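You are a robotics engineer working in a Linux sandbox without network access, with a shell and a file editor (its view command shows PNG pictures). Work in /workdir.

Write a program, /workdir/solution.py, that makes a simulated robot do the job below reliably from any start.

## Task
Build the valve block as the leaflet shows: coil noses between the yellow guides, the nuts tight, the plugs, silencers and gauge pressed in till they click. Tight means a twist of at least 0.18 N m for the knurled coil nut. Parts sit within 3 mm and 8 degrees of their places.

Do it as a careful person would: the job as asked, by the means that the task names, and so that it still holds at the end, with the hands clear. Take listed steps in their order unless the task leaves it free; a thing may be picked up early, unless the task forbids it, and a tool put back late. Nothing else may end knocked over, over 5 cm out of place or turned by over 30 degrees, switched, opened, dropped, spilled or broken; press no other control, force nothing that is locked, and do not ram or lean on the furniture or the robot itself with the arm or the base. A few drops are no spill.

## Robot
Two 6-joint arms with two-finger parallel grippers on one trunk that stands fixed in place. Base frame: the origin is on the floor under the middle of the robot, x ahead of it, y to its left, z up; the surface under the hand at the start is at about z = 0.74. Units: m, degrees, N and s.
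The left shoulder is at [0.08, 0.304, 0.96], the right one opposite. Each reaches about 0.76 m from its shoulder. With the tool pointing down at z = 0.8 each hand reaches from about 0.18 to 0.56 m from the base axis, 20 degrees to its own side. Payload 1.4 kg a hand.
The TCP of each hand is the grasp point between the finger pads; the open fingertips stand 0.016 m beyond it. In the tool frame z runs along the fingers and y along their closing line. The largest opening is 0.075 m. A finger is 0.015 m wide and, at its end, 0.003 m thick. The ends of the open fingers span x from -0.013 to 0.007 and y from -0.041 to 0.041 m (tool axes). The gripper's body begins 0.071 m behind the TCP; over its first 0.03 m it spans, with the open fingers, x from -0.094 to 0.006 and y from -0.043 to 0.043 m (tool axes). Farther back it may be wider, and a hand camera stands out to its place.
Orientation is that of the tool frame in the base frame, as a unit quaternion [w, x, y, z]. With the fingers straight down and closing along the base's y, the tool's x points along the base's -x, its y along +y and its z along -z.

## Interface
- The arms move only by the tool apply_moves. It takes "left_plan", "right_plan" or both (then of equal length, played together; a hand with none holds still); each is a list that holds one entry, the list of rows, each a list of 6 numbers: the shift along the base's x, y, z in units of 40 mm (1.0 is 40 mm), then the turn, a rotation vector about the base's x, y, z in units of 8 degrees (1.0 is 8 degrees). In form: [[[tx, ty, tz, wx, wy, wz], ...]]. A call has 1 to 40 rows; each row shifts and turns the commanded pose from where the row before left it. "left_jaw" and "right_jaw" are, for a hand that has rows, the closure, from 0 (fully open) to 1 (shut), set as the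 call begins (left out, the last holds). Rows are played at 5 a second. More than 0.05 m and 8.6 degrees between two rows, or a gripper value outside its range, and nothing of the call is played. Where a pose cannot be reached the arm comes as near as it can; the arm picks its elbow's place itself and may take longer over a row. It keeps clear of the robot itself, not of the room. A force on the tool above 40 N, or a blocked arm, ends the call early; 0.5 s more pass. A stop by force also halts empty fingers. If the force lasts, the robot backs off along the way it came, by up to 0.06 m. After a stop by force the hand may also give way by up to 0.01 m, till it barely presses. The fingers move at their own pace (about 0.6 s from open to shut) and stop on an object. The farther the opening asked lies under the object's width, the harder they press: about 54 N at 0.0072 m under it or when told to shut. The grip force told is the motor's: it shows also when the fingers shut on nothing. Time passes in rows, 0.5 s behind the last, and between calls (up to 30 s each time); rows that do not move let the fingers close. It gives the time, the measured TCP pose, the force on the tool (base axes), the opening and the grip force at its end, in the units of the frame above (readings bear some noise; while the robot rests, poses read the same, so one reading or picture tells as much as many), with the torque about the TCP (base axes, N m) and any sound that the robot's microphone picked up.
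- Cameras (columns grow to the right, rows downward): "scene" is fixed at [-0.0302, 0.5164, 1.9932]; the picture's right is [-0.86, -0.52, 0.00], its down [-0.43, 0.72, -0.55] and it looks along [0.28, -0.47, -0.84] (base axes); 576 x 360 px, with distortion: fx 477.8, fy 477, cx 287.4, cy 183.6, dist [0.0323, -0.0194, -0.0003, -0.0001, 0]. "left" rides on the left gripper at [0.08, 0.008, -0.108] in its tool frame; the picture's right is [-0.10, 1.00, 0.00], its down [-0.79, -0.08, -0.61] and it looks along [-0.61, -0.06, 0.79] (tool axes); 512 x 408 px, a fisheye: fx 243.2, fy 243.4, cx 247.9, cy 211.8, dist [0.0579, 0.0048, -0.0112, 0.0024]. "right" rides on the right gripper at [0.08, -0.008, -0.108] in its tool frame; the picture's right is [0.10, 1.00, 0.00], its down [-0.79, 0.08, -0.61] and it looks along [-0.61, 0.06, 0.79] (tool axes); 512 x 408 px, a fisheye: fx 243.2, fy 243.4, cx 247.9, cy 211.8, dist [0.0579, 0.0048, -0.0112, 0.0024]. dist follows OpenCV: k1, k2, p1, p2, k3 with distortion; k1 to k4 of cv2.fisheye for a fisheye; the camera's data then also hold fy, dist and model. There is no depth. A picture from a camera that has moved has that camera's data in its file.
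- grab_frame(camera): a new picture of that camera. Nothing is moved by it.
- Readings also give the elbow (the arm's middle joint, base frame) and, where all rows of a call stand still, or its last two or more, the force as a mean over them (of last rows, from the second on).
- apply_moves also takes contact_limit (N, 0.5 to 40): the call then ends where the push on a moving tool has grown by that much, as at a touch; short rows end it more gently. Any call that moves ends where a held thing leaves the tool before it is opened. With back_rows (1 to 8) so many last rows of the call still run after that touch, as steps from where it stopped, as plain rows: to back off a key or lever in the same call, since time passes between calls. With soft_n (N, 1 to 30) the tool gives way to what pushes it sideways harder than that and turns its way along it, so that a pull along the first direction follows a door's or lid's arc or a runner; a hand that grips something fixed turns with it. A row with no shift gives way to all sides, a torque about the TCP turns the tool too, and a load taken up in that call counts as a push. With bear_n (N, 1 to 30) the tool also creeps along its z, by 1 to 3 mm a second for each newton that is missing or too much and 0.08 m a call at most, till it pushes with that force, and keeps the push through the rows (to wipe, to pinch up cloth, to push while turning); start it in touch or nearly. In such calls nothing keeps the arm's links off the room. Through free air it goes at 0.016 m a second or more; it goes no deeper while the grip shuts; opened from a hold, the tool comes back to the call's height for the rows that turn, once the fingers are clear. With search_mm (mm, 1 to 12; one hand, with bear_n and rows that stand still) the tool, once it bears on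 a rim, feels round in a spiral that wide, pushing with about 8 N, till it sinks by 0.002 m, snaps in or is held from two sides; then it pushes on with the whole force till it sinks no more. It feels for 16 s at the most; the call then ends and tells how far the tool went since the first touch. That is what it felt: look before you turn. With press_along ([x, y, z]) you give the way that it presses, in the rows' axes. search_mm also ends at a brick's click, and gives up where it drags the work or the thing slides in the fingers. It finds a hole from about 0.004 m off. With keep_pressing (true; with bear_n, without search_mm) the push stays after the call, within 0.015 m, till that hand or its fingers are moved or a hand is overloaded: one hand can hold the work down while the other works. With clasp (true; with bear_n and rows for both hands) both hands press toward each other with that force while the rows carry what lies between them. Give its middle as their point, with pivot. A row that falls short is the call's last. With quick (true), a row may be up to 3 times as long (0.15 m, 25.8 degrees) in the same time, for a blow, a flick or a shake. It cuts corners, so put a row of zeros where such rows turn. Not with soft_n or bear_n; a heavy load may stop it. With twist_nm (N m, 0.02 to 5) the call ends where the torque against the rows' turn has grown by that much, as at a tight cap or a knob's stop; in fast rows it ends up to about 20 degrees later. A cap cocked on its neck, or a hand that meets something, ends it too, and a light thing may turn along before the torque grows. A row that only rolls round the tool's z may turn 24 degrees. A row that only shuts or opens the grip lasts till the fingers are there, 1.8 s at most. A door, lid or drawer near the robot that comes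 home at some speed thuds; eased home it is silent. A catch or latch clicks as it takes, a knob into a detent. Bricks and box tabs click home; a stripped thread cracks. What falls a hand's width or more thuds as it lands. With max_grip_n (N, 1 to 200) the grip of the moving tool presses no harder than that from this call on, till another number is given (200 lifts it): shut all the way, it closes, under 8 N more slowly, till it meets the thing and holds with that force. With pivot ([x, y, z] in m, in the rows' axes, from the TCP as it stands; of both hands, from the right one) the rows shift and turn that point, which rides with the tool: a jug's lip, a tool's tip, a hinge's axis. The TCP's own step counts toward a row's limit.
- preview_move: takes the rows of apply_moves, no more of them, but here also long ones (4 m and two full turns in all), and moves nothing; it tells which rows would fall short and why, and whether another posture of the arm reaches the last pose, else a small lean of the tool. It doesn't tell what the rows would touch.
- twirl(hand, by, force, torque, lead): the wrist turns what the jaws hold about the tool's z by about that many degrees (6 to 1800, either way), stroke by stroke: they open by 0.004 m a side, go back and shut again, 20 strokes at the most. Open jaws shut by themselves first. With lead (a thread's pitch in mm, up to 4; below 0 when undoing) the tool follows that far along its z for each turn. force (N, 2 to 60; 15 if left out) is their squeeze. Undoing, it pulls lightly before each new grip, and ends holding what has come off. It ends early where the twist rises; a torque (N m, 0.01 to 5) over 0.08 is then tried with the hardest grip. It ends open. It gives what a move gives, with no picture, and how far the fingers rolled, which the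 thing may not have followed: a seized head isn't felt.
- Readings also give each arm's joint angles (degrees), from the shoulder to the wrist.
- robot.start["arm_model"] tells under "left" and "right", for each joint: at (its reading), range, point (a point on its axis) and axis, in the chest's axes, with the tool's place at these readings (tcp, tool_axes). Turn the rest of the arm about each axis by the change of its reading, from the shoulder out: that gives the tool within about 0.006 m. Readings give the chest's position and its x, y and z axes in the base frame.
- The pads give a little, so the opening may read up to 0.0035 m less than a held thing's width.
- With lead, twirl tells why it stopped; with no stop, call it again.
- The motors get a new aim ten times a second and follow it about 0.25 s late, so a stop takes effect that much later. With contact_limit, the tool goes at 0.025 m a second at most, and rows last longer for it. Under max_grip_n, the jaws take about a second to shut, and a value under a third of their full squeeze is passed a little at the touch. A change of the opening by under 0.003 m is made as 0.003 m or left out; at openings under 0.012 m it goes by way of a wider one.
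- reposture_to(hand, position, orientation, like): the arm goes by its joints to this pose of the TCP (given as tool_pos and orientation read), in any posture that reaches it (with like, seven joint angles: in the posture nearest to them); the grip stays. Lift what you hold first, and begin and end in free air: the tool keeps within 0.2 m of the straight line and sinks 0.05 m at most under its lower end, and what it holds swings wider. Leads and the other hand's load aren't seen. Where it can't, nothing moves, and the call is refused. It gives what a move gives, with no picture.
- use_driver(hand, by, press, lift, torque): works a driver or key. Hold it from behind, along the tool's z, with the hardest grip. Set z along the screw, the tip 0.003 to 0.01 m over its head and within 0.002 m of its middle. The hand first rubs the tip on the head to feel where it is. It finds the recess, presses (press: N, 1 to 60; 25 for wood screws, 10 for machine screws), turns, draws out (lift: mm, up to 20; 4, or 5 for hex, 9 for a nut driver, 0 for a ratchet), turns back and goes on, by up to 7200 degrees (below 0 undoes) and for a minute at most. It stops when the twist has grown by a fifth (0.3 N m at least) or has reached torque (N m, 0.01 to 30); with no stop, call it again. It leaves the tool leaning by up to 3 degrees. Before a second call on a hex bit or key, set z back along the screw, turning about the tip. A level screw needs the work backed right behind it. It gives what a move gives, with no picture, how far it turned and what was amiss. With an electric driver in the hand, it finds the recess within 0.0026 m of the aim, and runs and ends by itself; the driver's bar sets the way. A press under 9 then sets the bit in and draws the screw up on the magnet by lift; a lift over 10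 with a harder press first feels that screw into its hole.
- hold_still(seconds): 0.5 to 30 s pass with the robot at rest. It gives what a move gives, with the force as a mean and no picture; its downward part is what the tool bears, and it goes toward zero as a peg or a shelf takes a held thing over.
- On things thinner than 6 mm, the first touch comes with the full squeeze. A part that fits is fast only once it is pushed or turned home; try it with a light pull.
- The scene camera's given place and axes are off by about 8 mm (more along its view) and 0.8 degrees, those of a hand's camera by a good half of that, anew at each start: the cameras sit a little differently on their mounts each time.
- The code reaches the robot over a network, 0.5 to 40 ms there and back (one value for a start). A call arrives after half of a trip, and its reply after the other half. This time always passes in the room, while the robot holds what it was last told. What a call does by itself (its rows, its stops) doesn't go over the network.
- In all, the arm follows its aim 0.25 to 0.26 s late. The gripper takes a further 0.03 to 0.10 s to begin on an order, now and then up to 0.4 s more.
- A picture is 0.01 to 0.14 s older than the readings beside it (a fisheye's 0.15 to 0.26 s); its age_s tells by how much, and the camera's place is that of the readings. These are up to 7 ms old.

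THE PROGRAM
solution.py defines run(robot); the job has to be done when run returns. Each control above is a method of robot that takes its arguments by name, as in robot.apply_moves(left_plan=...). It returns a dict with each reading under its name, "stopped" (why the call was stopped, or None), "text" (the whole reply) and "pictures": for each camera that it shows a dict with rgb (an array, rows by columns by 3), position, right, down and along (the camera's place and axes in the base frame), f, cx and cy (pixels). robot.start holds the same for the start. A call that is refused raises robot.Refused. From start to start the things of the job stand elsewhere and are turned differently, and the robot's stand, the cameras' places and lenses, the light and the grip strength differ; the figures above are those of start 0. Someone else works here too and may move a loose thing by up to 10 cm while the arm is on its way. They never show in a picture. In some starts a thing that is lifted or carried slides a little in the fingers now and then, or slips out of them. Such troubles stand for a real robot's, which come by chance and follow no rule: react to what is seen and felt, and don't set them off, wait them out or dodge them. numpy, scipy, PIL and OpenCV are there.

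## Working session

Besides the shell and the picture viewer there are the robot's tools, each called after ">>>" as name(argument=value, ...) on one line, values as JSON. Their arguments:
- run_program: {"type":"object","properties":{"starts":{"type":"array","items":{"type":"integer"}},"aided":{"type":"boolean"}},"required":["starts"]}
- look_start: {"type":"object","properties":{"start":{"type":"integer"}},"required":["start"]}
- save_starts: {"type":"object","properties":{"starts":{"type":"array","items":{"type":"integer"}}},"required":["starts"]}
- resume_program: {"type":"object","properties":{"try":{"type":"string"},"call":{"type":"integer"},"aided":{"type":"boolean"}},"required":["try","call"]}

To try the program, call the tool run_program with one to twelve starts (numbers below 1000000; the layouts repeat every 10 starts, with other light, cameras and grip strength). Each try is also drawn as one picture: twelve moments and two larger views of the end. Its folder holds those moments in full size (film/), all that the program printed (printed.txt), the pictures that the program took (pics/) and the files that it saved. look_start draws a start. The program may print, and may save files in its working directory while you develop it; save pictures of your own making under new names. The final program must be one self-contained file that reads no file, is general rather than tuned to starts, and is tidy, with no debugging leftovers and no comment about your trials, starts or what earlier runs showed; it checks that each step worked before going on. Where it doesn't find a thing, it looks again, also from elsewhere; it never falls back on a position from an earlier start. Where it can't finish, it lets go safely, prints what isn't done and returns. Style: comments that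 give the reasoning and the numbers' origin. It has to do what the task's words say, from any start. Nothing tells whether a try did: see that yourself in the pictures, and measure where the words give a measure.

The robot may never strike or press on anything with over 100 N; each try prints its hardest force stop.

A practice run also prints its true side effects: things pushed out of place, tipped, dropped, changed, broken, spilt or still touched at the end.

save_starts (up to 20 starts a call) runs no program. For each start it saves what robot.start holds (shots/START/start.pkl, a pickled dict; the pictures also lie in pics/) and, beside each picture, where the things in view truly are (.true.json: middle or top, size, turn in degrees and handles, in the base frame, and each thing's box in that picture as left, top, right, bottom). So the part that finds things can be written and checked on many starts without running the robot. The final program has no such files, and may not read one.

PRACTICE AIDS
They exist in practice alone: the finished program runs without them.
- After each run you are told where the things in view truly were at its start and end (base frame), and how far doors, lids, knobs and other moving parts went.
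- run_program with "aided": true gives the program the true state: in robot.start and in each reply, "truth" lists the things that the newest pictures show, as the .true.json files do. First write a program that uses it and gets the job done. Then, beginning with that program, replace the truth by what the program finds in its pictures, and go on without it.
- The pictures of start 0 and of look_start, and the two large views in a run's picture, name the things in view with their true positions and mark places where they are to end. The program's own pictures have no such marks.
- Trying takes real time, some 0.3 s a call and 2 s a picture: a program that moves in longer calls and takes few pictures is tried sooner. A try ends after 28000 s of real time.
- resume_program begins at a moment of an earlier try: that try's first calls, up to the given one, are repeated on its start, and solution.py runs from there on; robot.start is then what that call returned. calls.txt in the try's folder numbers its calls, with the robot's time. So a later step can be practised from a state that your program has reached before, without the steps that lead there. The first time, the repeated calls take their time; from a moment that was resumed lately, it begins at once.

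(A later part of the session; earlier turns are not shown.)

```bash
cd /workdir; cat src/80_job.py
```

```text
# ---------------------------------------------------------------------------
# The job.
# ---------------------------------------------------------------------------

NUT_WIDTH = GRIPS["nut"][0].width


class Job:
    def __init__(self, robot):
        self.world = World()
        self.arms = [Arm(robot, side) for side in ("left", "right")]
        self.working = None
        self.detours = itertools.cycle([(0, 0, 0), (-30, 60, 0), (0, 190, 5)])

    # ----- getting about

    def park(self, arm):
        """Fold the arm to its own side, clear of a wall at the bench's end."""
        right, left = self.world.bench_sides()
        out = np.clip((-right if arm.mirror > 0 else left) - 170, 300, 520) - abs(arm.shoulder[1])
        azimuth = -arm.mirror * np.arcsin(out / 270)
        place = arm.shoulder + (270 * np.cos(azimuth), 270 * np.sin(azimuth), 30)
        arm.play(way(self.world, arm, pose(place, hand_down(azimuth, 15 * DEG)), arm.opening))

    def go(self, arm, goal, opening=None):
        for other in self.arms:
            if other is not arm and self.working is not arm and self.working in (None, other):
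                self.park(other)
        self.working = arm
        arm.play(way(self.world, arm, goal, max(opening or 0, arm.opening)), opening)

    def nearest_arm(self, point):
        return min(self.arms, key=lambda arm: norm(point - arm.shoulder) - 60 * (arm is self.working))

    def look_at(self, point, distance, side=0, slope=5):
        arm = self.nearest_arm(point)
        self.go(arm, viewpoint(self.world, arm, point, distance, side, slope), FULL_OPENING)
        return self.world.look(arm)

    # ----- finding things

    def survey(self):
        """Look over the bench from high up; nothing is known yet, so the hands stay 250 mm above it."""
        world, self.working = self.world, None
        # Each repeat looks from somewhat elsewhere.
        aside = next(self.detours)

        def move(arm, x, y, tilt):
            goal = joints_for(arm.shoulder, pose((x, -arm.mirror * y, 1005), hand_down(arm.mirror * (300 - y) / 1200, tilt * DEG)))
            arm.play([*joint_line(arm.q, goal), goal], FULL_OPENING)

        shots = {arm: [] for arm in self.arms}
        for arm in self.arms:
            move(arm, 400, 300, 10)
            shots[arm].append((arm.picture(), arm.q))
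        views = []
        for stop in ((420, 70, 15), (340, 130, 5), (500, 160, 28), (380, -20, 25)):
            for arm in self.arms:
                if arm.calibration.sightings and len(world.holders) == len(STOCK):
                    continue
                move(arm, *np.add(stop, aside))
                shots[arm].append((arm.picture(), arm.q))
                move(arm, 400, 300, 10)
                if arm.gain is None:
                    arm.meet_camera([picture for picture, _ in shots[arm]])
                for picture, q in shots[arm][::-1]:
                    view = arm.view(picture, q, FULL_OPENING)
                    if world.anchor(arm, view, q) or arm.calibration.sightings:
                        world.map_bench(view)
                        views.append(view)
                shots[arm] = []
            if views:
                world.find_leaflet(views)
            for view in views:
                world.find_holders(view)
        if not all(arm.calibration.sightings for arm in self.arms) or len(world.holders) < len(STOCK):
            world.decoys.clear()
            raise Trouble("the manifold and its two holders are not all to be seen")

    def inspect(self, holder):
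        """Look at a holder from up to three sides, till it and its parts are known."""
        world = self.world
        for side in (0, 45, -45):
            view, _ = self.look_at(holder.position + UP * 20, 230, side)
            if holder.name not in STOCK:
                world.find_holder(view, holder, holder.pose, np.arange(0, 180, 7.5) * DEG, 60)
                world.find_stock(view, holder)
                world.name_holder(holder)
                # With its parts and nests known, the holder tells the camera's height far better.
                world.track(self.working, view)
            world.find_stock(view, holder)
            if holder.state != "doubtful" and holder.name in STOCK and not world.unseen(holder):
                return
        if holder.name not in STOCK:
            world.holders.remove(holder)
            world.decoys.append(holder)
            raise Trouble("what was taken for a holder shows no parts")
        for kind in world.unseen(holder):
            world.parts.append(Body(kind, SHAPES[kind], holder.pose, "lost"))

    def take_stock(self):
        if len(self.world.holders) < len(STOCK) or not all(arm.calibration.sightings for arm in self.arms):
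            self.survey()
        for holder in self.world.holders:
            self.inspect(holder)

    def hunt(self, part):
        """Look for a lost part on a seat under it, then round where it was, from three sides, and then all over the bench."""
        world, last, start = self.world, part.position * (1, 1, 0) + BENCH_TOP * UP, part.pose
        for seat in world.seats(part.name):
            if norm(seat[:2, 3] - last[:2]) < 25 and world.vacant(part, seat):
                with contextlib.suppress(Unreachable):
                    if self.examine(part, seat[:3, 3] + UP * (part.shape.height / 2 + 4)):
                        return
        right, left = world.bench_sides()
        spots = [np.array([x, y, BENCH_TOP]) for x in (300, 470, 640) for y in np.arange(max(right, -700) + 100, min(left, 700), 180)]
        looks = [(last, side) for side in (0, 60, -60)] + [(spot, 0) for spot in sorted(spots, key=lambda spot: norm(spot - last))]
        tried = []
        for point, side in looks:
            with contextlib.suppress(Unreachable):
                for middle in world.suspects(self.look_at(point + UP * 20, 240, side)[0], part, point):
                    if sum(norm(middle - other) < 20 for other in tried) < 2:
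                        tried.append(middle)
                        if self.examine(part, middle):
                            return
        part.pose = start
        raise Trouble(f"a {part.name} is nowhere to be seen")

    def examine(self, part, middle):
        """Look closely at a place from three sides; True if the lost part is there."""
        views = [self.look_at(middle, 190, side, slope)[0] for side, slope in ((50, 30), (-50, 30), (0, 5))]
        part.pose = pose(middle - UP * part.shape.height / 2)
        if self.world.make_out(views, part) > 0.5:
            part.state = "loose"
            self.world.put_to_rest(part)
        return part.state == "loose"

    # ----- taking and carrying

    def take(self, arm, part, grip, place):
        """Pick the part up with a grip that was planned for it at this place."""
        world, planned = self.world, place @ grip.tool
        part.pose = place
        # The first picture has to look down on the part, and from a tilted hand it has to reach it.
        sight, ahead = part.middle - carry(planned, arm.calibration.mount[:3, 3]), planned[:3, 2] * (1, 1, 0)
        rise = max(70, 110 + sight[2])
        back = max(0, 110 * np.tan(min(np.arcsin(norm(ahead)) + 8 * DEG, 58 * DEG)) - norm(sight[:2])) * (sight @ ahead > 60)
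        self.go(arm, shifted(planned, UP * rise - back * unit(ahead)), grip.width + GAP)
        view, seen = world.look(arm)
        if any(holder.state == "doubtful" and part in world.riders(holder) for holder in world.holders):
            raise Trouble("a holder has been moved")
        if part not in seen:
            part.state = "lost"
            raise Trouble(f"the {part.name} is not where it was")
        part.pose = turned_like(part.name, part.pose, place)
        tools = np.array([shifted(part.pose @ grip.tool, UP * rise) for rise in (0, 14, 28)])
        if (norm(difference(tools[0], planned)[:3]) > 12 or slack(arm, tools).min() < 0
                or room(world, arm, tools, grip.width + GAP, [part]).min() < -0.5):
            raise Trouble(f"the {part.name} needs another grip")
        views = [view]
        for rise in (28, 0):
            arm.glide(shifted(part.pose @ grip.tool, UP * rise), step=7)
            if part in world.look_closer(arm, views, seen):
                raise Trouble(f"the {part.name} is no longer there")
        arm.settle(part.pose @ grip.tool, ORIGIN, 1.5, 1.4)
        if norm(difference(part.pose @ grip.tool, arm.tool)[:3]) > 4.5:
            raise Trouble(f"the hand does not get down to the {part.name}")
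        arm.set_opening(0)
        if not (10 < arm.opening < grip.width + 4 if grip.rough else -4 < arm.opening - grip.width < 1.5):
            raise Trouble(f"the fingers missed the {part.name}")
        # Closing, the pads centre the part and set it square to them.
        off = as_six(inverse(arm.tool) @ part.pose @ grip.tool) * (1, 0, 1, 0, 1, 0)
        arm.held, arm.heard, part.state = part, "", "held"
        arm.grip = arm.first_grip = nudge(off) @ inverse(grip.tool)
        start = arm.tool
        arm.glide(shifted(start, UP * 26), step=5)
        # Fingers that pinch the nest too lift the holder, whose edge weighs 4.5 N and holds the arm back.
        if arm.tool[2, 3] - start[2, 3] < 11 or arm.force[2] < -3.8:
            arm.glide(start, step=4)
            self.let_go(arm, "placed" if world.at_seat(part) else "loose")
            raise Trouble(f"the {part.name} is caught")
        if world.over_manifold(part.middle):
            arm.glide(shifted(start, UP * 50), step=5)      # clear of a stem

    def let_go(self, arm, state):
        arm.set_opening(arm.opening + GAP + 1)
        arm.held.state, arm.held = state, None
        arm.glide(shifted(arm.tool, UP * 35), step=8)

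    def carry_to(self, arm, place, rise, turn=0):
        """Bring the held part over the place, turned whichever way round suits the arm; gives that pose.

        A round part is set so that the arm can go on turning it clockwise by `turn` degrees.
        """
        part = arm.held
        places = alike(part.name, place)
        cost = awkwardness(self.world, arm, places @ inverse(arm.grip), arm.opening + 1, [part], rise)
        cost = cost + sum(np.isinf(np.roll(cost, k + 1)) for k in range(turn // 10))
        place = places[np.where(np.isfinite(cost), cost, 100 - slack(arm, places @ inverse(arm.grip))).argmin()]
        self.go(arm, shifted(place, UP * rise) @ inverse(arm.grip))
        self.world.look(arm)
        return place

    def set_down(self, arm, place):
        place = self.carry_to(arm, place, 20)
        arm.press(place @ inverse(arm.grip), 3, step=4)
        part = arm.held
        self.let_go(arm, "loose")
        part.pose = at_level(part.shape, part.pose, BENCH_TOP)

    def set_aside(self, arm):
        """Put the held part on the bare bench, lying as it is held; how it comes to rest has to be seen afterwards."""
        part = arm.held
        places = np.array([at_level(part.shape, spot @ upright(0, 0, 0, a * DEG) @ pose(matrix=part.pose[:3, :3]), BENCH_TOP + rise)
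                           for rise in (0, 6) for spot in free_spots(self.world, [arm]) for a in range(0, 360, 15)])
        cost = awkwardness(self.world, arm, places @ inverse(arm.grip), arm.opening + 1, [part], 20)
        self.set_down(arm, places[(cost + np.linspace(0, 3, len(cost))).argmin()])
        part.state = "lost"

    def fetch(self, kind, seat):
        """Get a part of this kind into a hand that can bring it to the seat; gives that arm."""
        world = self.world
        for _ in range(10):
            for holder in world.holders:
                if holder.state == "doubtful" and kind in STOCK[holder.name]:
                    self.inspect(holder)
            for part in world.parts:
                if (part.name, part.state) == (kind, "lost"):
                    self.hunt(part)
            # A part that fell on the manifold is in the way and comes first; elsewhere, fallen ones come last.
            parts = [part for part in world.loose(kind) if world.over_manifold(part.middle)] or world.loose(kind)
            fallen = [part for part in parts if not stands(part.pose)]
            plan = (plan_leg(world, self.arms, [part for part in parts if part not in fallen], seat)
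                    or plan_leg(world, self.arms, [part for part in fallen if not world.crowded(part)], seat)
                    or plan_rescue(world, self.arms, fallen or parts))
            if plan is None:
                # The parts may not lie as they are thought to, so they are looked for anew.
                for part in parts:
                    part.state = "lost"
                raise Trouble(f"no grip brings a {kind} to its place")
            arm, part, place, grip, goal = plan
            self.take(arm, part, grip, place)
            if goal is seat:
                return arm
            if goal is None:
                self.set_aside(arm)
            else:
                self.set_down(arm, goal)
                part.state = "lost" if part in fallen else "loose"
        raise Trouble(f"no {kind} could be fetched")

    # ----- fitting

    def insert(self, arm, seat):
        """Set the held part on its stem or in its port, and push it home; gives the seat as the part is turned."""
        part, world = arm.held, self.world
        rim, inside, push = ENTRY[part.name]
        seat = self.carry_to(arm, seat, rim + 14, 90 * (part.name == "nut"))
        ahead = unit(np.cross(arm.tool[:3, 1], UP))

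        def above(rise, forth=0.0, turn=0.0):
            return shifted(seat @ upright(0, 0, 0, turn), UP * rise + forth * ahead) @ inverse(arm.grip)

        def height():
            return part.position[2] - seat[2, 3]

        # The pads centre the part, so a miss is likeliest along them.
        for attempt, forth in enumerate((0, 0, 2, -2, 4, -4)):
            arm.glide(shifted(arm.tool, UP * max(0, rim + 2 - height())), above(rim + 4, forth), step=3)
            world.look(arm)
            if arm.slide < 9:
                arm.settle(above(rim + 3, forth), arm.grip[:3, 3], 0.6, 1.5)
                # A part that stops far above the rim already stands on it, and has slid unseen.
                arm.grip = shifted(arm.grip, (height() - rim) * (height() > rim + 12) * -arm.tool[2, :3])
            if arm.slide >= 9:
                raise Trouble(f"the {part.name} hangs from the fingertips")
            arm.press(above(rim - 3, forth), push)
            if attempt and height() > inside:
                arm.feel_in(max(push, 8), 4)
                arm.press(shifted(arm.tool, -UP), push)
            if self.start_nut(arm) if part.name == "nut" else (world.at_seat(part) and height() <= inside or "snap" in arm.heard):
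                break
        else:
            raise Trouble(f"the {part.name} does not go in")
        if part.name == "coil":
            # A nose that lands on a guide stays 8.7 mm too high, and is turned off it.
            for turn in (0, 4, -4, 8, -8):
                arm.press(above(0, turn=turn * DEG), 8, step=4)
                if height() < 4.5:
                    break
            else:
                raise Trouble("the coil does not go down")
        elif part.name != "nut":
            for attempt, force in enumerate((14, 20, 26, 20, 30)):
                if "snap" in arm.heard:
                    break
                if attempt == 3:
                    # A part that is held askew jams in its port; let go, it stands straight, and is gripped so.
                    arm.set_opening(arm.opening + GAP)
                    arm.settle(above(1), ORIGIN, 1, 1.5)
                    arm.set_opening(0)
                arm.press(above(0), force, step=4)
            if "snap" not in arm.heard:
                raise Trouble(f"the {part.name} does not click")
        return seat

    def start_nut(self, arm):
        """Turn the held nut as far as the arm goes; True if its thread then holds it."""
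        nut = arm.held
        tools = np.array([turned(arm.tool, -UP * a * DEG, nut.position) for a in range(0, 130, 8)])
        count = np.r_[np.isfinite(awkwardness(self.world, arm, tools[1:], arm.opening + 1, [nut], 8)), False].argmin()
        path = arm.calibration.joints(tools[:count + 1])
        arm.play([*(arm.bearing(q, 3) for q in path), path[-1], path[-1]])
        return arm.holds_fast()

    def strokes(self, nut, seat):
        """The arm, and its hand's poses, for the longest clockwise stroke round a nut.

        Held 3 mm higher than for carrying, the pads stay off the coil and meet the nut all the way down.
        """
        best = (-np.inf, None, None)
        for arm, grip in itertools.product(self.arms, GRIPS["nut"]):
            tools = np.array([upright(*seat[:3, 3] + 3 * UP, -a * DEG) for a in range(0, 360, 8)]) @ grip.tool
            able = np.isfinite(awkwardness(self.world, arm, tools, grip.width, [nut], 8))
            for first in np.flatnonzero(able & ~np.roll(able, 1)):
                count = np.roll(able, -first).argmin()
                stroke = np.roll(tools, -first, 0)[:count]
                merit = count * np.cos(grip.tilt * DEG) * (1.3 if arm is self.working else 1)
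                best = max(best, (merit / (1 + mishaps_near(self.world, stroke).max()), arm, stroke), key=lambda entry: entry[0])
        if best[1] is None or len(best[2]) < 3:
            raise Trouble("no hand can turn the nut")
        return best[1:]

    def turn_nut(self, arm, seat, tool, angles, squeeze, torque):
        """One stroke from this pose and back; gives the angle at which the torque was reached, or None."""
        for rise in (0, 3):
            arm.settle(shifted(tool, UP * rise), ORIGIN, 2, 1.5)
            arm.set_opening(0, squeeze)
            # Fingers that close on the coil's top edge stay wider, and would take it for a tight nut.
            if -3 < arm.opening - NUT_WIDTH < 0.7:
                break
            arm.set_opening(NUT_WIDTH + GAP)
            self.world.look(arm)
        else:
            raise Trouble("the fingers missed the nut")
        arm.play([arm.q] * 2)
        start = arm.tool
        path = arm.calibration.joints(np.array([turned(start, -UP * a * DEG, seat[:3, 3]) for a in angles]))
        free = arm.play([*path, path[-1]], twist_nm=torque)
        angle = -yaw_of(arm.tool @ inverse(start)) / DEG
        angle = wrap(angle - 150, 360) + 150
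        arm.set_opening(NUT_WIDTH + GAP)
        back = [turned(tool, -UP * a * DEG, seat[:3, 3]) for a in (*np.arange(angle, 0, -8), 0, 0, 0)]
        arm.play(arm.calibration.joints(np.array(back)))
        return None if free else angle

    def tighten(self, nut, seat):
        """Run the nut down its six turns with a light grip, then pull it up slowly with the hardest."""
        arm, tools = self.strokes(nut, seat)
        sweep = 8 * (len(tools) - 1)
        self.go(arm, shifted(tools[0], UP * 30), NUT_WIDTH + GAP)
        self.world.look(arm)
        arm.glide(tools[0], step=6)
        for stroke in range(8 * 360 // sweep + 3):
            if self.turn_nut(arm, seat, tools[0], np.arange(8, sweep + 1, 8), 25, 0.15) is not None:
                # Twice the 0.18 N m asked for, as the reading is rough; the pads slip from about 0.45 N m on.
                for torque in (0.38, 0.38, 0.38, 0.3):
                    angle = self.turn_nut(arm, seat, tools[0], np.arange(1.5, min(sweep, 30), 1.5), FULL_SQUEEZE, torque)
                    if angle is not None and angle < 4:
                        arm.glide(shifted(arm.tool, UP * 35), step=8)
                        return
            if stroke % 3 == 2:
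                self.world.look(arm)
        raise Trouble("the nut does not get tight")

    def check_seat(self, part, seat, highest):
        """Check that a part that was let go sits on its seat, and no more than this high over it."""
        for side in (None, 50, -50):
            view, _ = self.world.look(self.working) if side is None else self.look_at(part.middle, 200, side)
            best = (MATCHED, None)
            for rise in (0, 4, 8):
                part.pose = shifted(seat, UP * rise)
                share, _, _ = fit(view, self.world.scene(), {part: spread((0.2, 0.2, 3), (0.3, 0.3, 3))}, reaches=(5, 3, 2, 1.5))
                best = max(best, (share[part], part.pose), key=lambda entry: entry[0])
            part.pose = seat if best[1] is None else best[1]
            if best[1] is not None and part.position[2] - seat[2, 3] < highest:
                return
        part.state = "lost"
        raise Trouble(f"the {part.name} is not on its seat")

    def fit_part(self, kind, seat):
        part = next((part for part in self.world.parts if (part.name, part.state) == (kind, "placed")), None)
        if part:
            seat = turned_like(kind, seat, part.pose)
        else:
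            arm = self.fetch(kind, seat)
            part, seat = arm.held, self.insert(arm, seat)
            self.let_go(arm, "placed")
        if kind == "nut":
            self.check_seat(part, seat, ENTRY[kind][0] + 3)
            self.tighten(part, seat)
        self.check_seat(part, seat, 3)
        part.state = "home"

    def recover(self):
        """Get the working hand empty and clear."""
        arm = self.working
        if arm.held and self.world.at_seat(arm.held) and (arm.holds_fast() if arm.held.name == "nut" else "snap" in arm.heard):
            self.let_go(arm, "placed")
        elif arm.held:
            arm.glide(shifted(arm.tool, UP * 45), step=6)
            self.set_aside(arm)
        else:
            arm.set_opening(min(arm.opening + GAP, FULL_OPENING))
            arm.glide(shifted(arm.tool, UP * 30), step=8)

    def persist(self, step, *arguments, tries=12):
        """Do a step, clearing up and beginning it anew after trouble."""
        for attempt in range(tries):
            try:
                if self.working and (attempt or self.working.held):
                    self.recover()
                return step(*arguments)
            # A fit to a poor picture may also fail in its arithmetic.
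            except (Trouble, ValueError, cv2.error) as trouble:
                self.note(trouble)
                self.world.mishaps += [self.working.tool] if self.working else []
        raise Trouble("a step failed again and again")

    def build(self):
        world = self.world
        for kind in SEATS:
            # The seat that is hardest to reach comes first, while its neighbours are still empty.
            model = Body(kind, SHAPES[kind], np.eye(4))
            for seat in sorted(world.seats(kind), key=lambda seat: -seat_costs(world, self.arms, model, seat, GRIPS[kind]).min()):
                self.persist(self.fit_part, kind, seat)

    def withdraw(self):
        if self.working:
            self.park(self.working)

    def note(self, trouble):
        print("Trouble:", trouble)


def run(robot):
    job = Job(robot)
    for steps in ((job.take_stock, job.build), (job.withdraw,)):
        try:
            for step in steps:
                job.persist(step, tries=1 if step == job.build else 5)
        except Trouble as trouble:
            print("Giving up:", trouble)
    for kind, seats in SEATS.items():
        count = len(seats) - sum((part.name, part.state) == (kind, "home") for part in job.world.parts)
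        if count:
            print(f"Not done: {count} of {len(seats)} {kind}s.")
```

```bash
cd /workdir; cat dev/log.py dev/x8.py; cat dev/tr.sh; cd dev; (timeout 500 python3 t43.py 10 11 12 13 14 > /tmp/a.txt 2>&1 & timeout 500 python3 t43.py 15 16 18 19 > /tmp/b.txt 2>&1; wait); cut -c1-220 /tmp/a.txt | tail -30; cut -c1-220 /tmp/b.txt | tail -30
```

```text
import pickle,time,traceback
np.set_printoptions(precision=1,suppress=True,linewidth=250)
WALL={}; T0=time.time(); LOGF=open('log.txt','w'); SNAPS=[]; CTX=dict(n=0,t=0,truth=None,seat=None,M=None,job=None)
NM={'fittings holder':'fittings holder','solenoid holder':'solenoid holder','indicator plug':'plug','silencer':'silencer','pressure gauge':'gauge','solenoid coil':'coil','knurled coil nut':'nut','valve manifold':'manifold'}
HT=dict(plug=14,silencer=23,gauge=21,coil=15,nut=8)
def L(*a): print(f"[{CTX['n']} {CTX['t']:.0f}]",*a,file=LOGF,flush=True)
class Spy:
    def __init__(s,r): s._r=r; s.start=r.start; s.Refused=r.Refused; s.note(r.start)
    def note(s,r):
        for t in r.get('truth') or []:
            if t['name']=='valve manifold': CTX['M']=upright(*(np.array(t['centre'][:2])*1e3),740,t['yaw']*DEG)
    def __getattr__(s,k):
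        f=getattr(s._r,k)
        def g(**kw):
            CTX['n']+=1; t0=time.time(); r=f(**kw); WALL[k]=WALL.get(k,np.zeros(2))+(1,time.time()-t0); CTX['t']=r.get('t',CTX['t']); CTX['last']=r
            if k=='grab_frame': CTX['truth']=r.get('truth')
            odd=[l for l in r['text'].split('\n') if not l.startswith(('t:','left_','right_','chest','left joints','right joints'))]
            if odd and k!='grab_frame': L('   TEXT',k,' | '.join(odd)[:300])
            return r
        return g
def short(x): return getattr(x,'side',None) or getattr(x,'name',None) or (x if isinstance(x,(str,int,float)) else x[:3,3].round() if getattr(x,'shape',0)==(4,4) else f'w{x.width} tilt{x.tilt:.0f}'+' ROUGH'*x.rough if isinstance(x,Grip) else str(x) if isinstance(x,Exception) else '')
def wrap_method(cls,name,after=None):
    f=getattr(cls,name)
    def g(s,*a,**k):
        if not after: L(name,*map(short,a))
        r=f(s,*a,**k)
        if after: after(s,r,*a)
        return r
    setattr(cls,name,g)
D6=np.array([1,1,1,1/DEG,1/DEG,1/DEG])
def rel(arm):
    if arm.held and CTX['seat'] is not None and norm(arm.held.position-CTX['seat'][:3,3])<70:
        x=inverse(CTX['seat'])@arm.held.pose; return f"foot {x[:3,3]} lean {x[:2,2]/DEG} yaw {wrap(yaw_of(x),PERIOD[arm.held.name] or 1e-9)/DEG:.1f}"
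    return f'tool {arm.tool[:3,3]}'
def true_of(w,part):
    T=[t for t in CTX['truth'] or [] if NM.get(t['name'])==part.name]
    if not T or CTX['M'] is None: return ''
    C=CTX['M']@inverse(w.manifold.pose); off=np.array((0,-6.3*(part.name=='coil'),HT[part.name])); c=carry(C@part.pose,off)
    t=min(T,key=lambda t:norm(np.array(t['centre'])*1e3-c)); tc=np.array(t['centre'])*1e3
    s=f" ERR {(c-tc)@CTX['M'][:3,:3]} tilt {t['tilt']}"
    if CTX['seat'] is not None and norm(tc-carry(C@CTX['seat'],off))<70: s+=f" TRUE {carry(inverse(C@CTX['seat']),tc)-off} yaw {wrap(t['yaw']-yaw_of(CTX['M'])/DEG,360):.0f}"
    return s
def after_play(s,r,path,*a): CTX.setdefault('zs',[]).append(s.tool[2,3]); L('  play',s.side[0],len(path),rel(s),'F',s.force,'w',round(s.opening,1))
FITS=[]; _fit=fit
def fit(view,scene,free,*a,**k):
    r=_fit(view,scene,free,*a,**k); FITS.append({b:(r[0][b],r[1][b]) for b in free}); return r
def after_look(w,r,arm,*a):
    v,seen=r if not a else (a[0][0],a[1])
    SNAPS.append(dict(tag=CTX.get('tag'),n=CTX['n'],grip=arm.grip if arm.held else None,side=arm.side,rgb=cv2.imencode('.png',np.clip(v.rgb,0,255).astype(np.uint8))[1],lens=(v.focal,v.centre,v.dist),cam=v.pose,free=np.packbits(v.free),q=arm.q,opening=arm.opening,bodies=[(b.name,b.pose,b.state) for b in w.scene()],truth=CTX['truth'],mount=arm.calibration.mount,tool=arm.tool,M=CTX['M'],seat=CTX['seat']))
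    first=next((f for f in FITS if w.manifold in f),{}); part=arm.held or CTX.get('part')
    sh=max([f[part][0] for f in FITS if part in f]+[-1]); FITS.clear()
    L('  look',' '.join(f'{b.name[:2]}{s:.2f}/{c}' for b,(s,c) in first.items() if c),'seen',len(seen),f'sh{sh:.2f}',rel(arm),true_of(w,part) if part else '','grip' if arm.held else '',as_six(arm.grip)[:3] if arm.held else '')
wrap_method(Arm,'play',after_play); wrap_method(World,'look',after_look); wrap_method(World,'look_closer',after_look)
for n in('press','feel_in'): wrap_method(Arm,n)
for n,f in list(vars(Job).items()):
    if callable(f) and n not in('__init__','nearest_arm','go','seat_costs','check_seat','note','turn_nut','persist'): wrap_method(Job,n)
wrap_method(Job,'check_seat',lambda s,r,part,seat,h:(L('MEASURE',part.name,f'{part.position[2]-seat[2,3]:.1f} sh {max(f[part][0] for f in FITS if part in f):.2f}',true_of(s.world,part)),FITS.clear()))
wrap_method(Job,'turn_nut',lambda s,r,arm,seat,tool,angles,sq,tq:L('TURN',angles[-1],sq,tq,r if r is None else round(r,1)))
_hf=Arm.holds_fast
def holds_fast(s):
    z=s.tool[2,3]; CTX['zs']=[]; r=_hf(s); L('PULL',r,f"{CTX['zs'][0]-z:.1f}",rel(s)); return r
Arm.holds_fast=holds_fast
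def _pre(name,fn):
    f=getattr(Job,name)
    def g(s,*a): fn(s,*a); return f(s,*a)
    setattr(Job,name,g)
_pre('fit_part',lambda s,k,seat:CTX.update(seat=seat)); _pre('take',lambda s,a,p,*r:CTX.update(part=p))
Job.note=lambda s,t:L('TROUBLE',t,'' if isinstance(t,Trouble) else traceback.format_exc())
wrap_method(Job,'hunt',lambda s,r,part:L('HUNTED',part.name,part.middle,'up',part.pose[2,:3],true_of(s.world,part)))
wrap_method(World,'make_out',lambda s,r,views,part:L('MAKEOUT',f'{r:.2f}',part.middle,'up',part.pose[2,:3],true_of(s,part)))
wrap_method(World,'find_holder',lambda s,r,view,h,*a:L('FINDHOLDER',h.name,r,h.position))
def dump(job=None):
    L('WALL',round(time.time()-T0),WALL,'cpu',time.process_time(),'rss',__import__('resource').getrusage(0).ru_maxrss>>10)
    pickle.dump(SNAPS,open('snaps.pkl','wb'))
_run=run; _init=Job.__init__
def _keep(s,r): CTX['job']=s; _init(s,r)
Job.__init__=_keep
def run(robot):
    try: _run(Spy(robot))
    except Exception: L(traceback.format_exc()); print(traceback.format_exc()[-300:])
    n=sum(p.state=='home' for p in CTX['job'].world.parts); L('DONE',n); print('home',n); dump()
#!/bin/bash
for d in /workdir/runs/$1_start*; do echo "== ${d##*/} $(grep -c '] take ' $d/log.txt) takes, $(grep -c feel_in $d/log.txt) feels, $(grep -c '] hunt' $d/log.txt) hunts, $(grep -c thud $d/log.txt) thuds $(grep -o 'WALL [0-9]*' $d/log.txt)"; grep -E "TROUBLE|Traceback" $d/log.txt | sed -E 's/TROUBLE //; s/; the commanded.*//' | cut -c1-110 | awk '{k=$0; sub(/^[^]]*\]/,"",k); if(k==p){n++}else{if(n)print "   x"n+1; print; n=0}; p=k} END{if(n)print "   x"n+1}'; done
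10 co:r35 co:r40 co:r50 nu:r-5[r32@10] nu:r20[r33@15] nu:r30[r30@0] pl:r10 pl:r10 pl:r5 si:r20 si:r20 ga:r15 15 3
11 co:l30>(300,110,0)l25 co:l50>(290,0,0)l15 co:l50>(290,0,0)l10 nu:l-5[l19@25] nu:l0[l29@10] nu:l0[l30@0] pl:l40 pl:l40 pl:r0>(290,0,0)l20 si:l35 si:l45 ga:r25 23 4
12 co:r50 co:l50w co:l40w nu:r25[r31@0] nu:l25[r33@15] nu:r30[r32@10] pl:r5 pl:r5 pl:r5 si:r20 si:r15 ga:r15 14 2
13 co:l30>(290,110,0)l25 co:l50>(390,10,0)l20 co:l50>(390,10,0)l15 nu:l-5[l18@30] nu:l0[l29@10] nu:l0[l30@5] pl:r40 pl:l40 pl:r0>(280,0,0)l25 si:l35 si:l50 ga:r25 21 4
14 co:l45 co:l40 co:l50 nu:l40[r11@45] nu:l40[r15@40] nu:l0>(280,0,0)r-5[r20@25] pl:r35 pl:r25 pl:r15 si:r25 si:r25 ga:r50>(280,0,0)l45 16 4
15 co:l45 co:l40 co:l35 nu:l45[l12@50] nu:l35[r13@40] nu:l30[r18@30] pl:r45 pl:r30 pl:r20 si:r5 si:r5 ga:r0>(280,0,0)l50 13 2
16 co:r50w co:l20w>(310,0,0)r10 co:l50 nu:r35[r31@5] nu:l30[r33@20] nu:r35[r32@10] pl:r10 pl:r5 pl:r5 si:r15 si:r5 ga:r15 26 4
18 co:r30 co:r30 co:r35 nu:r0[r33@15] nu:r0[r31@0] nu:r0[r32@5] pl:r10 pl:r5 pl:r5 si:r5 si:r5 ga:r15 12 1
19 co:r45w co:l25>(310,10,0)r10 co:l25>(310,10,0)r10 nu:r30[r29@10] nu:l0>(310,10,0)r0[r32@10] nu:l0>(310,10,0)r0[r31@0] pl:r20 pl:r15 pl:r20 si:r30 si:r30 ga:r35 25 4
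```

>>> run_program(starts=[40,41,42,43,44,45,46,47,48,49], aided=true)

```text
start 40: the program ran to its end; ended at 1333 s after 593 calls; force stops 0; side effects: none; picture: runs/024_start40/film.png
truly, at the start (base frame, m): valve manifold middle [0.448, -0.192, 0.791], turned 7.0 degrees; solenoid coil middle [0.538, 0.142, 0.765], turned -73.0 degrees; solenoid coil middle [0.555, 0.085, 0.765], turned -73.0 degrees; solenoid coil middle [0.572, 0.027, 0.765], turned -73.0 degrees; knurled coil nut middle [0.474, 0.123, 0.758], turned -73.0 degrees; knurled coil nut middle [0.492, 0.066, 0.758], turned -73.0 degrees; knurled coil nut middle [0.509, 0.023, 0.759], turned 107.0 degrees; indicator plug middle [0.455, -0.372, 0.764], turned -90.0 degrees; indicator plug middle [0.445, -0.417, 0.764], turned -118.0 degrees; indicator plug middle [0.443, -0.496, 0.764], turned 96.0 degrees; silencer middle [0.521, -0.372, 0.773], turned -90.0 degrees; silencer middle [0.522, -0.432, 0.773], turned -90.0 degrees; pressure gauge middle [0.522, -0.492, 0.771], turned -90.0 degrees; fittings holder middle [0.492, -0.432, 0.752], turned -90.0 degrees; solenoid holder middle [0.526, 0.076, 0.749], turned -73.0 degrees
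truly, at the end (base frame, m): valve manifold middle [0.448, -0.192, 0.791], turned 7.0 degrees; solenoid coil middle [0.387, -0.18, 0.817], turned 7.0 degrees; solenoid coil middle [0.502, -0.165, 0.817], turned 8.0 degrees; solenoid coil middle [0.445, -0.173, 0.817], turned 6.0 degrees; knurled coil nut middle [0.387, -0.174, 0.84], turned -46.0 degrees; knurled coil nut middle [0.502, -0.159, 0.84], turned -31.0 degrees; knurled coil nut middle [0.444, -0.166, 0.84], turned 72.0 degrees; indicator plug middle [0.51, -0.222, 0.795], turned -172.0 degrees; indicator plug middle [0.395, -0.238, 0.794], turned 8.0 degrees; indicator plug middle [0.452, -0.23, 0.794], turned -173.0 degrees; silencer middle [0.559, -0.134, 0.796], turned -110.0 degrees; silencer middle [0.564, -0.174, 0.796], turned -51.0 degrees; pressure gauge middle [0.328, -0.186, 0.794], turned -72.0 degrees; solenoid holder middle [0.526, 0.076, 0.749], turned -73.0 degrees; fittings holder middle [0.492, -0.432, 0.752], turned -90.0 degrees
home 12

start 41: the program ran to its end; ended at 1509 s after 706 calls; force stops 0; side effects: none; picture: runs/024_start41/film.png
truly, at the start (base frame, m): valve manifold middle [0.53, 0.104, 0.791], turned 99.0 degrees; solenoid coil middle [0.598, 0.462, 0.765], turned -70.0 degrees; solenoid coil middle [0.618, 0.406, 0.765], turned -70.0 degrees; solenoid coil middle [0.639, 0.349, 0.765], turned -70.0 degrees; knurled coil nut middle [0.541, 0.462, 0.758], turned -47.0 degrees; knurled coil nut middle [0.556, 0.383, 0.758], turned -70.0 degrees; knurled coil nut middle [0.577, 0.327, 0.758], turned -70.0 degrees; indicator plug middle [0.435, -0.125, 0.764], turned -74.0 degrees; indicator plug middle [0.452, -0.182, 0.764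], turned -74.0 degrees; indicator plug middle [0.469, -0.24, 0.764], turned -74.0 degrees; silencer middle [0.498, -0.106, 0.773], turned -74.0 degrees; silencer middle [0.515, -0.163, 0.773], turned -74.0 degrees; pressure gauge middle [0.532, -0.221, 0.771], turned -74.0 degrees; fittings holder middle [0.486, -0.172, 0.752], turned -74.0 degrees; solenoid holder middle [0.59, 0.396, 0.749], turned -70.0 degrees
truly, at the end (base frame, m): valve manifold middle [0.53, 0.104, 0.791], turned 99.0 degrees; solenoid coil middle [0.519, 0.043, 0.817], turned 101.0 degrees; solenoid coil middle [0.51, 0.101, 0.817], turned 98.0 degrees; solenoid coil middle [0.501, 0.158, 0.817], turned 99.0 degrees; knurled coil nut middle [0.513, 0.042, 0.84], turned 117.0 degrees; knurled coil nut middle [0.504, 0.1, 0.84], turned -116.0 degrees; knurled coil nut middle [0.496, 0.157, 0.84], turned -104.0 degrees; indicator plug middle [0.576, 0.052, 0.795], turned -82.0 degrees; indicator plug middle [0.568, 0.11, 0.794], turned -82.0 degrees; indicator plug middle [0.559, 0.167, 0.794], turned 98.0 degrees; silencer middle [0.509, 0.22, 0.796], turned -117.0 degrees; silencer middle [0.47, 0.214, 0.796], turned -107.0 degrees; pressure gauge middle [0.526, -0.016, 0.794], turned -127.0 degrees; fittings holder middle [0.486, -0.172, 0.752], turned -74.0 degrees
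home 12

start 42: the program ran to its end; ended at 1237 s after 551 calls; force stops 0; side effects: none; picture: runs/024_start42/film.png
truly, at the start (base frame, m): valve manifold middle [0.439, -0.182, 0.791], turned -2.0 degrees; solenoid coil middle [0.453, 0.282, 0.765], turned -66.0 degrees; solenoid coil middle [0.477, 0.227, 0.765], turned -66.0 degrees; solenoid coil middle [0.502, 0.172, 0.765], turned -66.0 degrees; knurled coil nut middle [0.393, 0.255, 0.758], turned -66.0 degrees; knurled coil nut middle [0.403, 0.189, 0.758], turned 56.0 degrees; knurled coil nut middle [0.425, 0.133, 0.758], turned 112.0 degrees; indicator plug middle [0.432, -0.316, 0.764], turned -80.0 degrees; indicator plug middle [0.442, -0.375, 0.764], turned -80.0 degrees; indicator plug middle [0.452, -0.434, 0.764], turned -80.0 degrees; silencer middle [0.497, -0.305, 0.773], turned -80.0 degrees; silencer middle [0.507, -0.364, 0.773], turned -80.0 degrees; pressure gauge middle [0.517, -0.423, 0.771], turned -80.0 degrees; solenoid holder middle [0.45, 0.215, 0.749], turned -66.0 degrees; fittings holder middle [0.477, -0.369, 0.752], turned -80.0 degrees
truly, at the end (base frame, m): valve manifold middle [0.439, -0.182, 0.791], turned -2.0 degrees; solenoid coil middle [0.439, -0.162, 0.817], turned -2.0 degrees; solenoid coil middle [0.381, -0.159, 0.817], turned -2.0 degrees; solenoid coil middle [0.497, -0.164, 0.817], turned -3.0 degrees; knurled coil nut middle [0.44, -0.156, 0.84], turned -70.0 degrees; knurled coil nut middle [0.498, -0.158, 0.84], turned 73.0 degrees; knurled coil nut middle [0.382, -0.153, 0.84], turned 127.0 degrees; indicator plug middle [0.379, -0.217, 0.795], turned -2.0 degrees; indicator plug middle [0.495, -0.222, 0.794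], turned -3.0 degrees; indicator plug middle [0.437, -0.22, 0.794], turned -2.0 degrees; silencer middle [0.557, -0.184, 0.796], turned -15.0 degrees; silencer middle [0.558, -0.144, 0.796], turned -5.0 degrees; pressure gauge middle [0.322, -0.155, 0.794], turned 47.0 degrees; solenoid holder middle [0.45, 0.215, 0.749], turned -66.0 degrees; fittings holder middle [0.477, -0.369, 0.752], turned -80.0 degrees
home 12

start 43: the program ran to its end; ended at 1727 s after 863 calls; force stops 1, the hardest at 40 N; side effects: none; picture: runs/024_start43/film.png
truly, at the start (base frame, m): valve manifold middle [0.548, 0.109, 0.791], turned 94.0 degrees; solenoid coil middle [0.649, 0.446, 0.765], turned -103.0 degrees; solenoid coil middle [0.636, 0.388, 0.765], turned -103.0 degrees; solenoid coil middle [0.622, 0.329, 0.765], turned -103.0 degrees; knurled coil nut middle [0.564, 0.447, 0.758], turned -176.0 degrees; knurled coil nut middle [0.571, 0.403, 0.758], turned -103.0 degrees; knurled coil nut middle [0.558, 0.344, 0.758], turned -103.0 degrees; indicator plug middle [0.443, -0.126, 0.764], turned -77.0 degrees; indicator plug middle [0.441, -0.204, 0.764], turned 158.0 degrees; indicator plug middle [0.469, -0.243, 0.764], turned -77.0 degrees; silencer middle [0.507, -0.112, 0.773], turned -77.0 degrees; silencer middle [0.521, -0.17, 0.773], turned -77.0 degrees; pressure gauge middle [0.534, -0.229, 0.771], turned -77.0 degrees; fittings holder middle [0.491, -0.177, 0.752], turned -77.0 degrees; solenoid holder middle [0.606, 0.395, 0.749], turned -103.0 degrees
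truly, at the end (base frame, m): valve manifold middle [0.548, 0.109, 0.791], turned 94.0 degrees; solenoid coil middle [0.529, 0.108, 0.817], turned 91.0 degrees; solenoid coil middle [0.532, 0.05, 0.817], turned 94.0 degrees; solenoid coil middle [0.524, 0.166, 0.817], turned 93.0 degrees; knurled coil nut middle [0.519, 0.165, 0.84], turned -180.0 degrees; knurled coil nut middle [0.522, 0.107, 0.84], turned -135.0 degrees; knurled coil nut middle [0.526, 0.049, 0.84], turned -158.0 degrees; indicator plug middle [0.586, 0.112, 0.795], turned -86.0 degrees; indicator plug middle [0.59, 0.053, 0.795], turned 94.0 degrees; indicator plug middle [0.582, 0.169, 0.794], turned -86.0 degrees; silencer middle [0.538, 0.226, 0.796], turned -107.0 degrees; silencer middle [0.498, 0.224, 0.796], turned -96.0 degrees; pressure gauge middle [0.534, -0.01, 0.794], turned -55.0 degrees; fittings holder middle [0.491, -0.177, 0.752], turned -77.0 degrees; solenoid holder middle [0.606, 0.395, 0.749], turned -103.0 degrees
home 12

start 44: the program ran to its end; ended at 1829 s after 963 calls; force stops 0; side effects: none; picture: runs/024_start44/film.png
truly, at the start (base frame, m): valve manifold middle [0.546, -0.014, 0.791], turned -127.0 degrees; solenoid coil middle [0.544, 0.328, 0.765], turned -158.0 degrees; solenoid coil middle [0.523, 0.284, 0.765], turned -122.0 degrees; solenoid coil middle [0.491, 0.233, 0.765], turned -122.0 degrees; knurled coil nut middle [0.499, 0.369, 0.758], turned -122.0 degrees; knurled coil nut middle [0.448, 0.321, 0.758], turned 79.0 degrees; knurled coil nut middle [0.435, 0.268, 0.758], turned -122.0 degrees; indicator plug middle [0.561, -0.243, 0.764], turned -99.0 degrees; indicator plug middle [0.552, -0.302, 0.764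], turned -99.0 degrees; indicator plug middle [0.543, -0.361, 0.764], turned -99.0 degrees; silencer middle [0.627, -0.253, 0.773], turned -99.0 degrees; silencer middle [0.617, -0.313, 0.773], turned -99.0 degrees; pressure gauge middle [0.608, -0.372, 0.771], turned -99.0 degrees; solenoid holder middle [0.498, 0.299, 0.749], turned -122.0 degrees
truly, at the end (base frame, m): valve manifold middle [0.546, -0.014, 0.791], turned -127.0 degrees; solenoid coil middle [0.528, -0.073, 0.817], turned -125.0 degrees; solenoid coil middle [0.563, -0.026, 0.817], turned -126.0 degrees; solenoid coil middle [0.597, 0.02, 0.817], turned -127.0 degrees; knurled coil nut middle [0.602, 0.017, 0.84], turned 173.0 degrees; knurled coil nut middle [0.567, -0.03, 0.84], turned 18.0 degrees; knurled coil nut middle [0.532, -0.076, 0.84], turned 133.0 degrees; indicator plug middle [0.481, -0.038, 0.795], turned -128.0 degrees; indicator plug middle [0.551, 0.055, 0.795], turned -127.0 degrees; indicator plug middle [0.516, 0.008, 0.794], turned -127.0 degrees; silencer middle [0.478, -0.11, 0.796], turned -2.0 degrees; silencer middle [0.51, -0.134, 0.796], turned -143.0 degrees; pressure gauge middle [0.635, 0.067, 0.794], turned 88.0 degrees; solenoid holder middle [0.497, 0.299, 0.749], turned -122.0 degrees; fittings holder middle [0.588, -0.308, 0.752], turned -99.0 degrees
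home 12

start 45: the program ran to its end; ended at 2050 s after 1116 calls; force stops 0; side effects: none; picture: runs/024_start45/film.png
truly, at the start (base frame, m): valve manifold middle [0.557, 0.02, 0.791], turned -144.0 degrees; solenoid coil middle [0.531, 0.372, 0.765], turned -64.0 degrees; solenoid coil middle [0.557, 0.318, 0.765], turned -64.0 degrees; solenoid coil middle [0.583, 0.264, 0.765], turned -64.0 degrees; knurled coil nut middle [0.471, 0.344, 0.758], turned -64.0 degrees; knurled coil nut middle [0.497, 0.29, 0.758], turned -64.0 degrees; knurled coil nut middle [0.499, 0.243, 0.758], turned 47.0 degrees; indicator plug middle [0.443, -0.22, 0.764], turned -100.0 degrees; indicator plug middle [0.423, -0.259, 0.764], turned 97.0 degrees; indicator plug middle [0.421, -0.338, 0.764], turned -100.0 degrees; silencer middle [0.508, -0.232, 0.773], turned -100.0 degrees; silencer middle [0.497, -0.291, 0.773], turned -100.0 degrees; pressure gauge middle [0.486, -0.35, 0.771], turned -100.0 degrees; fittings holder middle [0.467, -0.285, 0.752], turned -100.0 degrees; solenoid holder middle [0.53, 0.305, 0.749], turned -64.0 degrees
truly, at the end (base frame, m): valve manifold middle [0.557, 0.02, 0.791], turned -144.0 degrees; solenoid coil middle [0.616, 0.038, 0.817], turned -141.0 degrees; solenoid coil middle [0.568, 0.004, 0.817], turned -144.0 degrees; solenoid coil middle [0.523, -0.031, 0.817], turned -141.0 degrees; knurled coil nut middle [0.573, -0.001, 0.84], turned -126.0 degrees; knurled coil nut middle [0.526, -0.035, 0.84], turned -141.0 degrees; knurled coil nut middle [0.619, 0.033, 0.84], turned -23.0 degrees; indicator plug middle [0.488, 0.016, 0.794], turned -144.0 degrees; indicator plug middle [0.581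, 0.085, 0.795], turned 36.0 degrees; indicator plug middle [0.534, 0.05, 0.794], turned -144.0 degrees; silencer middle [0.343, 0.061, 0.748], turned -29.0 degrees; silencer middle [0.488, -0.085, 0.796], turned -20.0 degrees; pressure gauge middle [0.486, -0.35, 0.771], turned -100.0 degrees; fittings holder middle [0.467, -0.285, 0.752], turned -100.0 degrees; solenoid holder middle [0.53, 0.305, 0.749], turned -64.0 degrees
Giving up: a step failed again and again
Not done: 1 of 2 silencers.
Not done: 1 of 1 gauges.
home 10

start 46: the program ran to its end; ended at 1285 s after 543 calls; force stops 0; side effects: none; picture: runs/024_start46/film.png
truly, at the start (base frame, m): valve manifold middle [0.454, -0.18, 0.791], turned 157.0 degrees; solenoid coil middle [0.565, 0.172, 0.765], turned -59.0 degrees; solenoid coil middle [0.586, 0.11, 0.765], turned -116.0 degrees; solenoid coil middle [0.627, 0.069, 0.765], turned -59.0 degrees; knurled coil nut middle [0.514, 0.153, 0.759], turned -87.0 degrees; knurled coil nut middle [0.539, 0.087, 0.758], turned -59.0 degrees; knurled coil nut middle [0.57, 0.035, 0.758], turned -59.0 degrees; indicator plug middle [0.442, -0.346, 0.764], turned 161.0 degrees; indicator plug middle [0.425, -0.403, 0.764], turned -89.0 degrees; indicator plug middle [0.426, -0.463, 0.764], turned -89.0 degrees; silencer middle [0.489, -0.342, 0.773], turned -89.0 degrees; silencer middle [0.489, -0.386, 0.773], turned -47.0 degrees; pressure gauge middle [0.492, -0.462, 0.771], turned -89.0 degrees; fittings holder middle [0.461, -0.403, 0.752], turned -89.0 degrees; solenoid holder middle [0.57, 0.105, 0.749], turned -59.0 degrees
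truly, at the end (base frame, m): valve manifold middle [0.454, -0.18, 0.791], turned 157.0 degrees; solenoid coil middle [0.392, -0.176, 0.817], turned 158.0 degrees; solenoid coil middle [0.499, -0.221, 0.817], turned 158.0 degrees; solenoid coil middle [0.447, -0.199, 0.817], turned 157.0 degrees; knurled coil nut middle [0.39, -0.181, 0.84], turned -50.0 degrees; knurled coil nut middle [0.444, -0.204, 0.84], turned -53.0 degrees; knurled coil nut middle [0.497, -0.226, 0.84], turned -42.0 degrees; indicator plug middle [0.522, -0.167, 0.794], turned 158.0 degrees; indicator plug middle [0.415, -0.122, 0.795], turned -23.0 degrees; indicator plug middle [0.468, -0.144, 0.794], turned -23.0 degrees; silencer middle [0.328, -0.174, 0.796], turned -110.0 degrees; silencer middle [0.344, -0.137, 0.796], turned -20.0 degrees; pressure gauge middle [0.554, -0.245, 0.794], turned -1.0 degrees; fittings holder middle [0.46, -0.403, 0.752], turned -89.0 degrees; solenoid holder middle [0.57, 0.105, 0.749], turned -59.0 degrees
home 12

start 47: the program ran to its end; ended at 1670 s after 893 calls; force stops 0; side effects: none; picture: runs/024_start47/film.png
truly, at the start (base frame, m): valve manifold middle [0.585, 0.125, 0.791], turned -167.0 degrees; solenoid coil middle [0.599, 0.459, 0.765], turned -114.0 degrees; solenoid coil middle [0.575, 0.404, 0.765], turned -114.0 degrees; solenoid coil middle [0.55, 0.35, 0.765], turned -114.0 degrees; knurled coil nut middle [0.523, 0.483, 0.758], turned -18.0 degrees; knurled coil nut middle [0.514, 0.431, 0.758], turned -114.0 degrees; knurled coil nut middle [0.49, 0.376, 0.758], turned -114.0 degrees; indicator plug middle [0.522, -0.077, 0.764], turned -118.0 degrees; indicator plug middle [0.493, -0.13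, 0.764], turned -118.0 degrees; indicator plug middle [0.465, -0.183, 0.764], turned -118.0 degrees; silencer middle [0.58, -0.109, 0.773], turned -118.0 degrees; silencer middle [0.558, -0.177, 0.773], turned -102.0 degrees; pressure gauge middle [0.523, -0.214, 0.771], turned -118.0 degrees; solenoid holder middle [0.547, 0.417, 0.749], turned -114.0 degrees; fittings holder middle [0.525, -0.147, 0.752], turned -118.0 degrees
truly, at the end (base frame, m): valve manifold middle [0.585, 0.125, 0.791], turned -167.0 degrees; solenoid coil middle [0.532, 0.093, 0.817], turned -167.0 degrees; solenoid coil middle [0.589, 0.106, 0.817], turned -165.0 degrees; solenoid coil middle [0.646, 0.119, 0.817], turned -165.0 degrees; knurled coil nut middle [0.534, 0.087, 0.84], turned -89.0 degrees; knurled coil nut middle [0.591, 0.1, 0.84], turned 159.0 degrees; knurled coil nut middle [0.647, 0.113, 0.84], turned -171.0 degrees; indicator plug middle [0.576, 0.162, 0.795], turned -167.0 degrees; indicator plug middle [0.519, 0.149, 0.794], turned -166.0 degrees; indicator plug middle [0.632, 0.175, 0.795], turned -167.0 degrees; silencer middle [0.47, 0.096, 0.796], turned -94.0 degrees; silencer middle [0.48, 0.057, 0.796], turned -19.0 degrees; pressure gauge middle [0.705, 0.131, 0.794], turned -126.0 degrees; fittings holder middle [0.525, -0.147, 0.752], turned -119.0 degrees; solenoid holder middle [0.547, 0.417, 0.749], turned -114.0 degrees
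home 12

start 48: the program ran to its end; ended at 1385 s after 579 calls; force stops 0; side effects: none; picture: runs/024_start48/film.png
truly, at the start (base frame, m): valve manifold middle [0.404, -0.239, 0.791], turned -179.0 degrees; solenoid coil middle [0.447, 0.153, 0.765], turned -53.0 degrees; solenoid coil middle [0.483, 0.105, 0.765], turned -53.0 degrees; solenoid coil middle [0.521, 0.036, 0.765], turned 81.0 degrees; knurled coil nut middle [0.394, 0.113, 0.758], turned -53.0 degrees; knurled coil nut middle [0.432, 0.052, 0.759], turned 114.0 degrees; knurled coil nut middle [0.467, 0.018, 0.758], turned -53.0 degrees; indicator plug middle [0.367, -0.372, 0.764], turned -79.0 degrees; indicator plug middle [0.356, -0.417, 0.764], turned 15.0 degrees; indicator plug middle [0.389, -0.49, 0.764], turned -79.0 degrees; silencer middle [0.432, -0.36, 0.773], turned -79.0 degrees; silencer middle [0.443, -0.419, 0.773], turned -79.0 degrees; pressure gauge middle [0.454, -0.478, 0.771], turned -79.0 degrees; fittings holder middle [0.413, -0.425, 0.752], turned -79.0 degrees; solenoid holder middle [0.459, 0.087, 0.749], turned -53.0 degrees
truly, at the end (base frame, m): valve manifold middle [0.404, -0.239, 0.791], turned -179.0 degrees; solenoid coil middle [0.405, -0.259, 0.817], turned -179.0 degrees; solenoid coil middle [0.462, -0.257, 0.817], turned -180.0 degrees; solenoid coil middle [0.347, -0.26, 0.817], turned -179.0 degrees; knurled coil nut middle [0.463, -0.264, 0.84], turned -51.0 degrees; knurled coil nut middle [0.405, -0.265, 0.84], turned 43.0 degrees; knurled coil nut middle [0.347, -0.266, 0.84], turned -134.0 degrees; indicator plug middle [0.345, -0.202, 0.794], turned 1.0 degrees; indicator plug middle [0.462, -0.2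, 0.795], turned -180.0 degrees; indicator plug middle [0.403, -0.201, 0.795], turned 2.0 degrees; silencer middle [0.286, -0.244, 0.796], turned 50.0 degrees; silencer middle [0.287, -0.284, 0.796], turned 153.0 degrees; pressure gauge middle [0.523, -0.259, 0.794], turned -28.0 degrees; fittings holder middle [0.413, -0.425, 0.752], turned -80.0 degrees; solenoid holder middle [0.459, 0.087, 0.749], turned -53.0 degrees
home 12

start 49: the program ran to its end; ended at 1423 s after 630 calls; force stops 0; side effects: none; picture: runs/024_start49/film.png
truly, at the start (base frame, m): valve manifold middle [0.5, -0.156, 0.791], turned 158.0 degrees; solenoid coil middle [0.572, 0.2, 0.765], turned -102.0 degrees; solenoid coil middle [0.559, 0.142, 0.765], turned -102.0 degrees; solenoid coil middle [0.546, 0.083, 0.765], turned -102.0 degrees; knurled coil nut middle [0.507, 0.214, 0.758], turned -102.0 degrees; knurled coil nut middle [0.494, 0.156, 0.758], turned -102.0 degrees; knurled coil nut middle [0.49, 0.112, 0.758], turned 72.0 degrees; indicator plug middle [0.574, -0.334, 0.764], turned -89.0 degrees; indicator plug middle [0.574, -0.394, 0.764], turned -89.0 degrees; indicator plug middle [0.575, -0.454, 0.764], turned -89.0 degrees; silencer middle [0.64, -0.333, 0.773], turned -89.0 degrees; silencer middle [0.64, -0.393, 0.773], turned -89.0 degrees; pressure gauge middle [0.641, -0.453, 0.771], turned -89.0 degrees; solenoid holder middle [0.529, 0.148, 0.749], turned -102.0 degrees
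truly, at the end (base frame, m): valve manifold middle [0.5, -0.156, 0.791], turned 158.0 degrees; solenoid coil middle [0.492, -0.175, 0.817], turned 158.0 degrees; solenoid coil middle [0.438, -0.154, 0.817], turned 158.0 degrees; solenoid coil middle [0.546, -0.197, 0.817], turned 159.0 degrees; knurled coil nut middle [0.49, -0.18, 0.84], turned 18.0 degrees; knurled coil nut middle [0.436, -0.159, 0.84], turned -178.0 degrees; knurled coil nut middle [0.544, -0.202, 0.84], turned 77.0 degrees; indicator plug middle [0.567, -0.142, 0.794], turned -22.0 degrees; indicator plug middle [0.514, -0.121, 0.794], turned -21.0 degrees; indicator plug middle [0.46, -0.099, 0.794], turned -22.0 degrees; silencer middle [0.374, -0.152, 0.796], turned -52.0 degrees; silencer middle [0.389, -0.115, 0.796], turned -93.0 degrees; pressure gauge middle [0.601, -0.221, 0.794], turned -73.0 degrees; solenoid holder middle [0.529, 0.148, 0.749], turned -102.0 degrees
home 12
```

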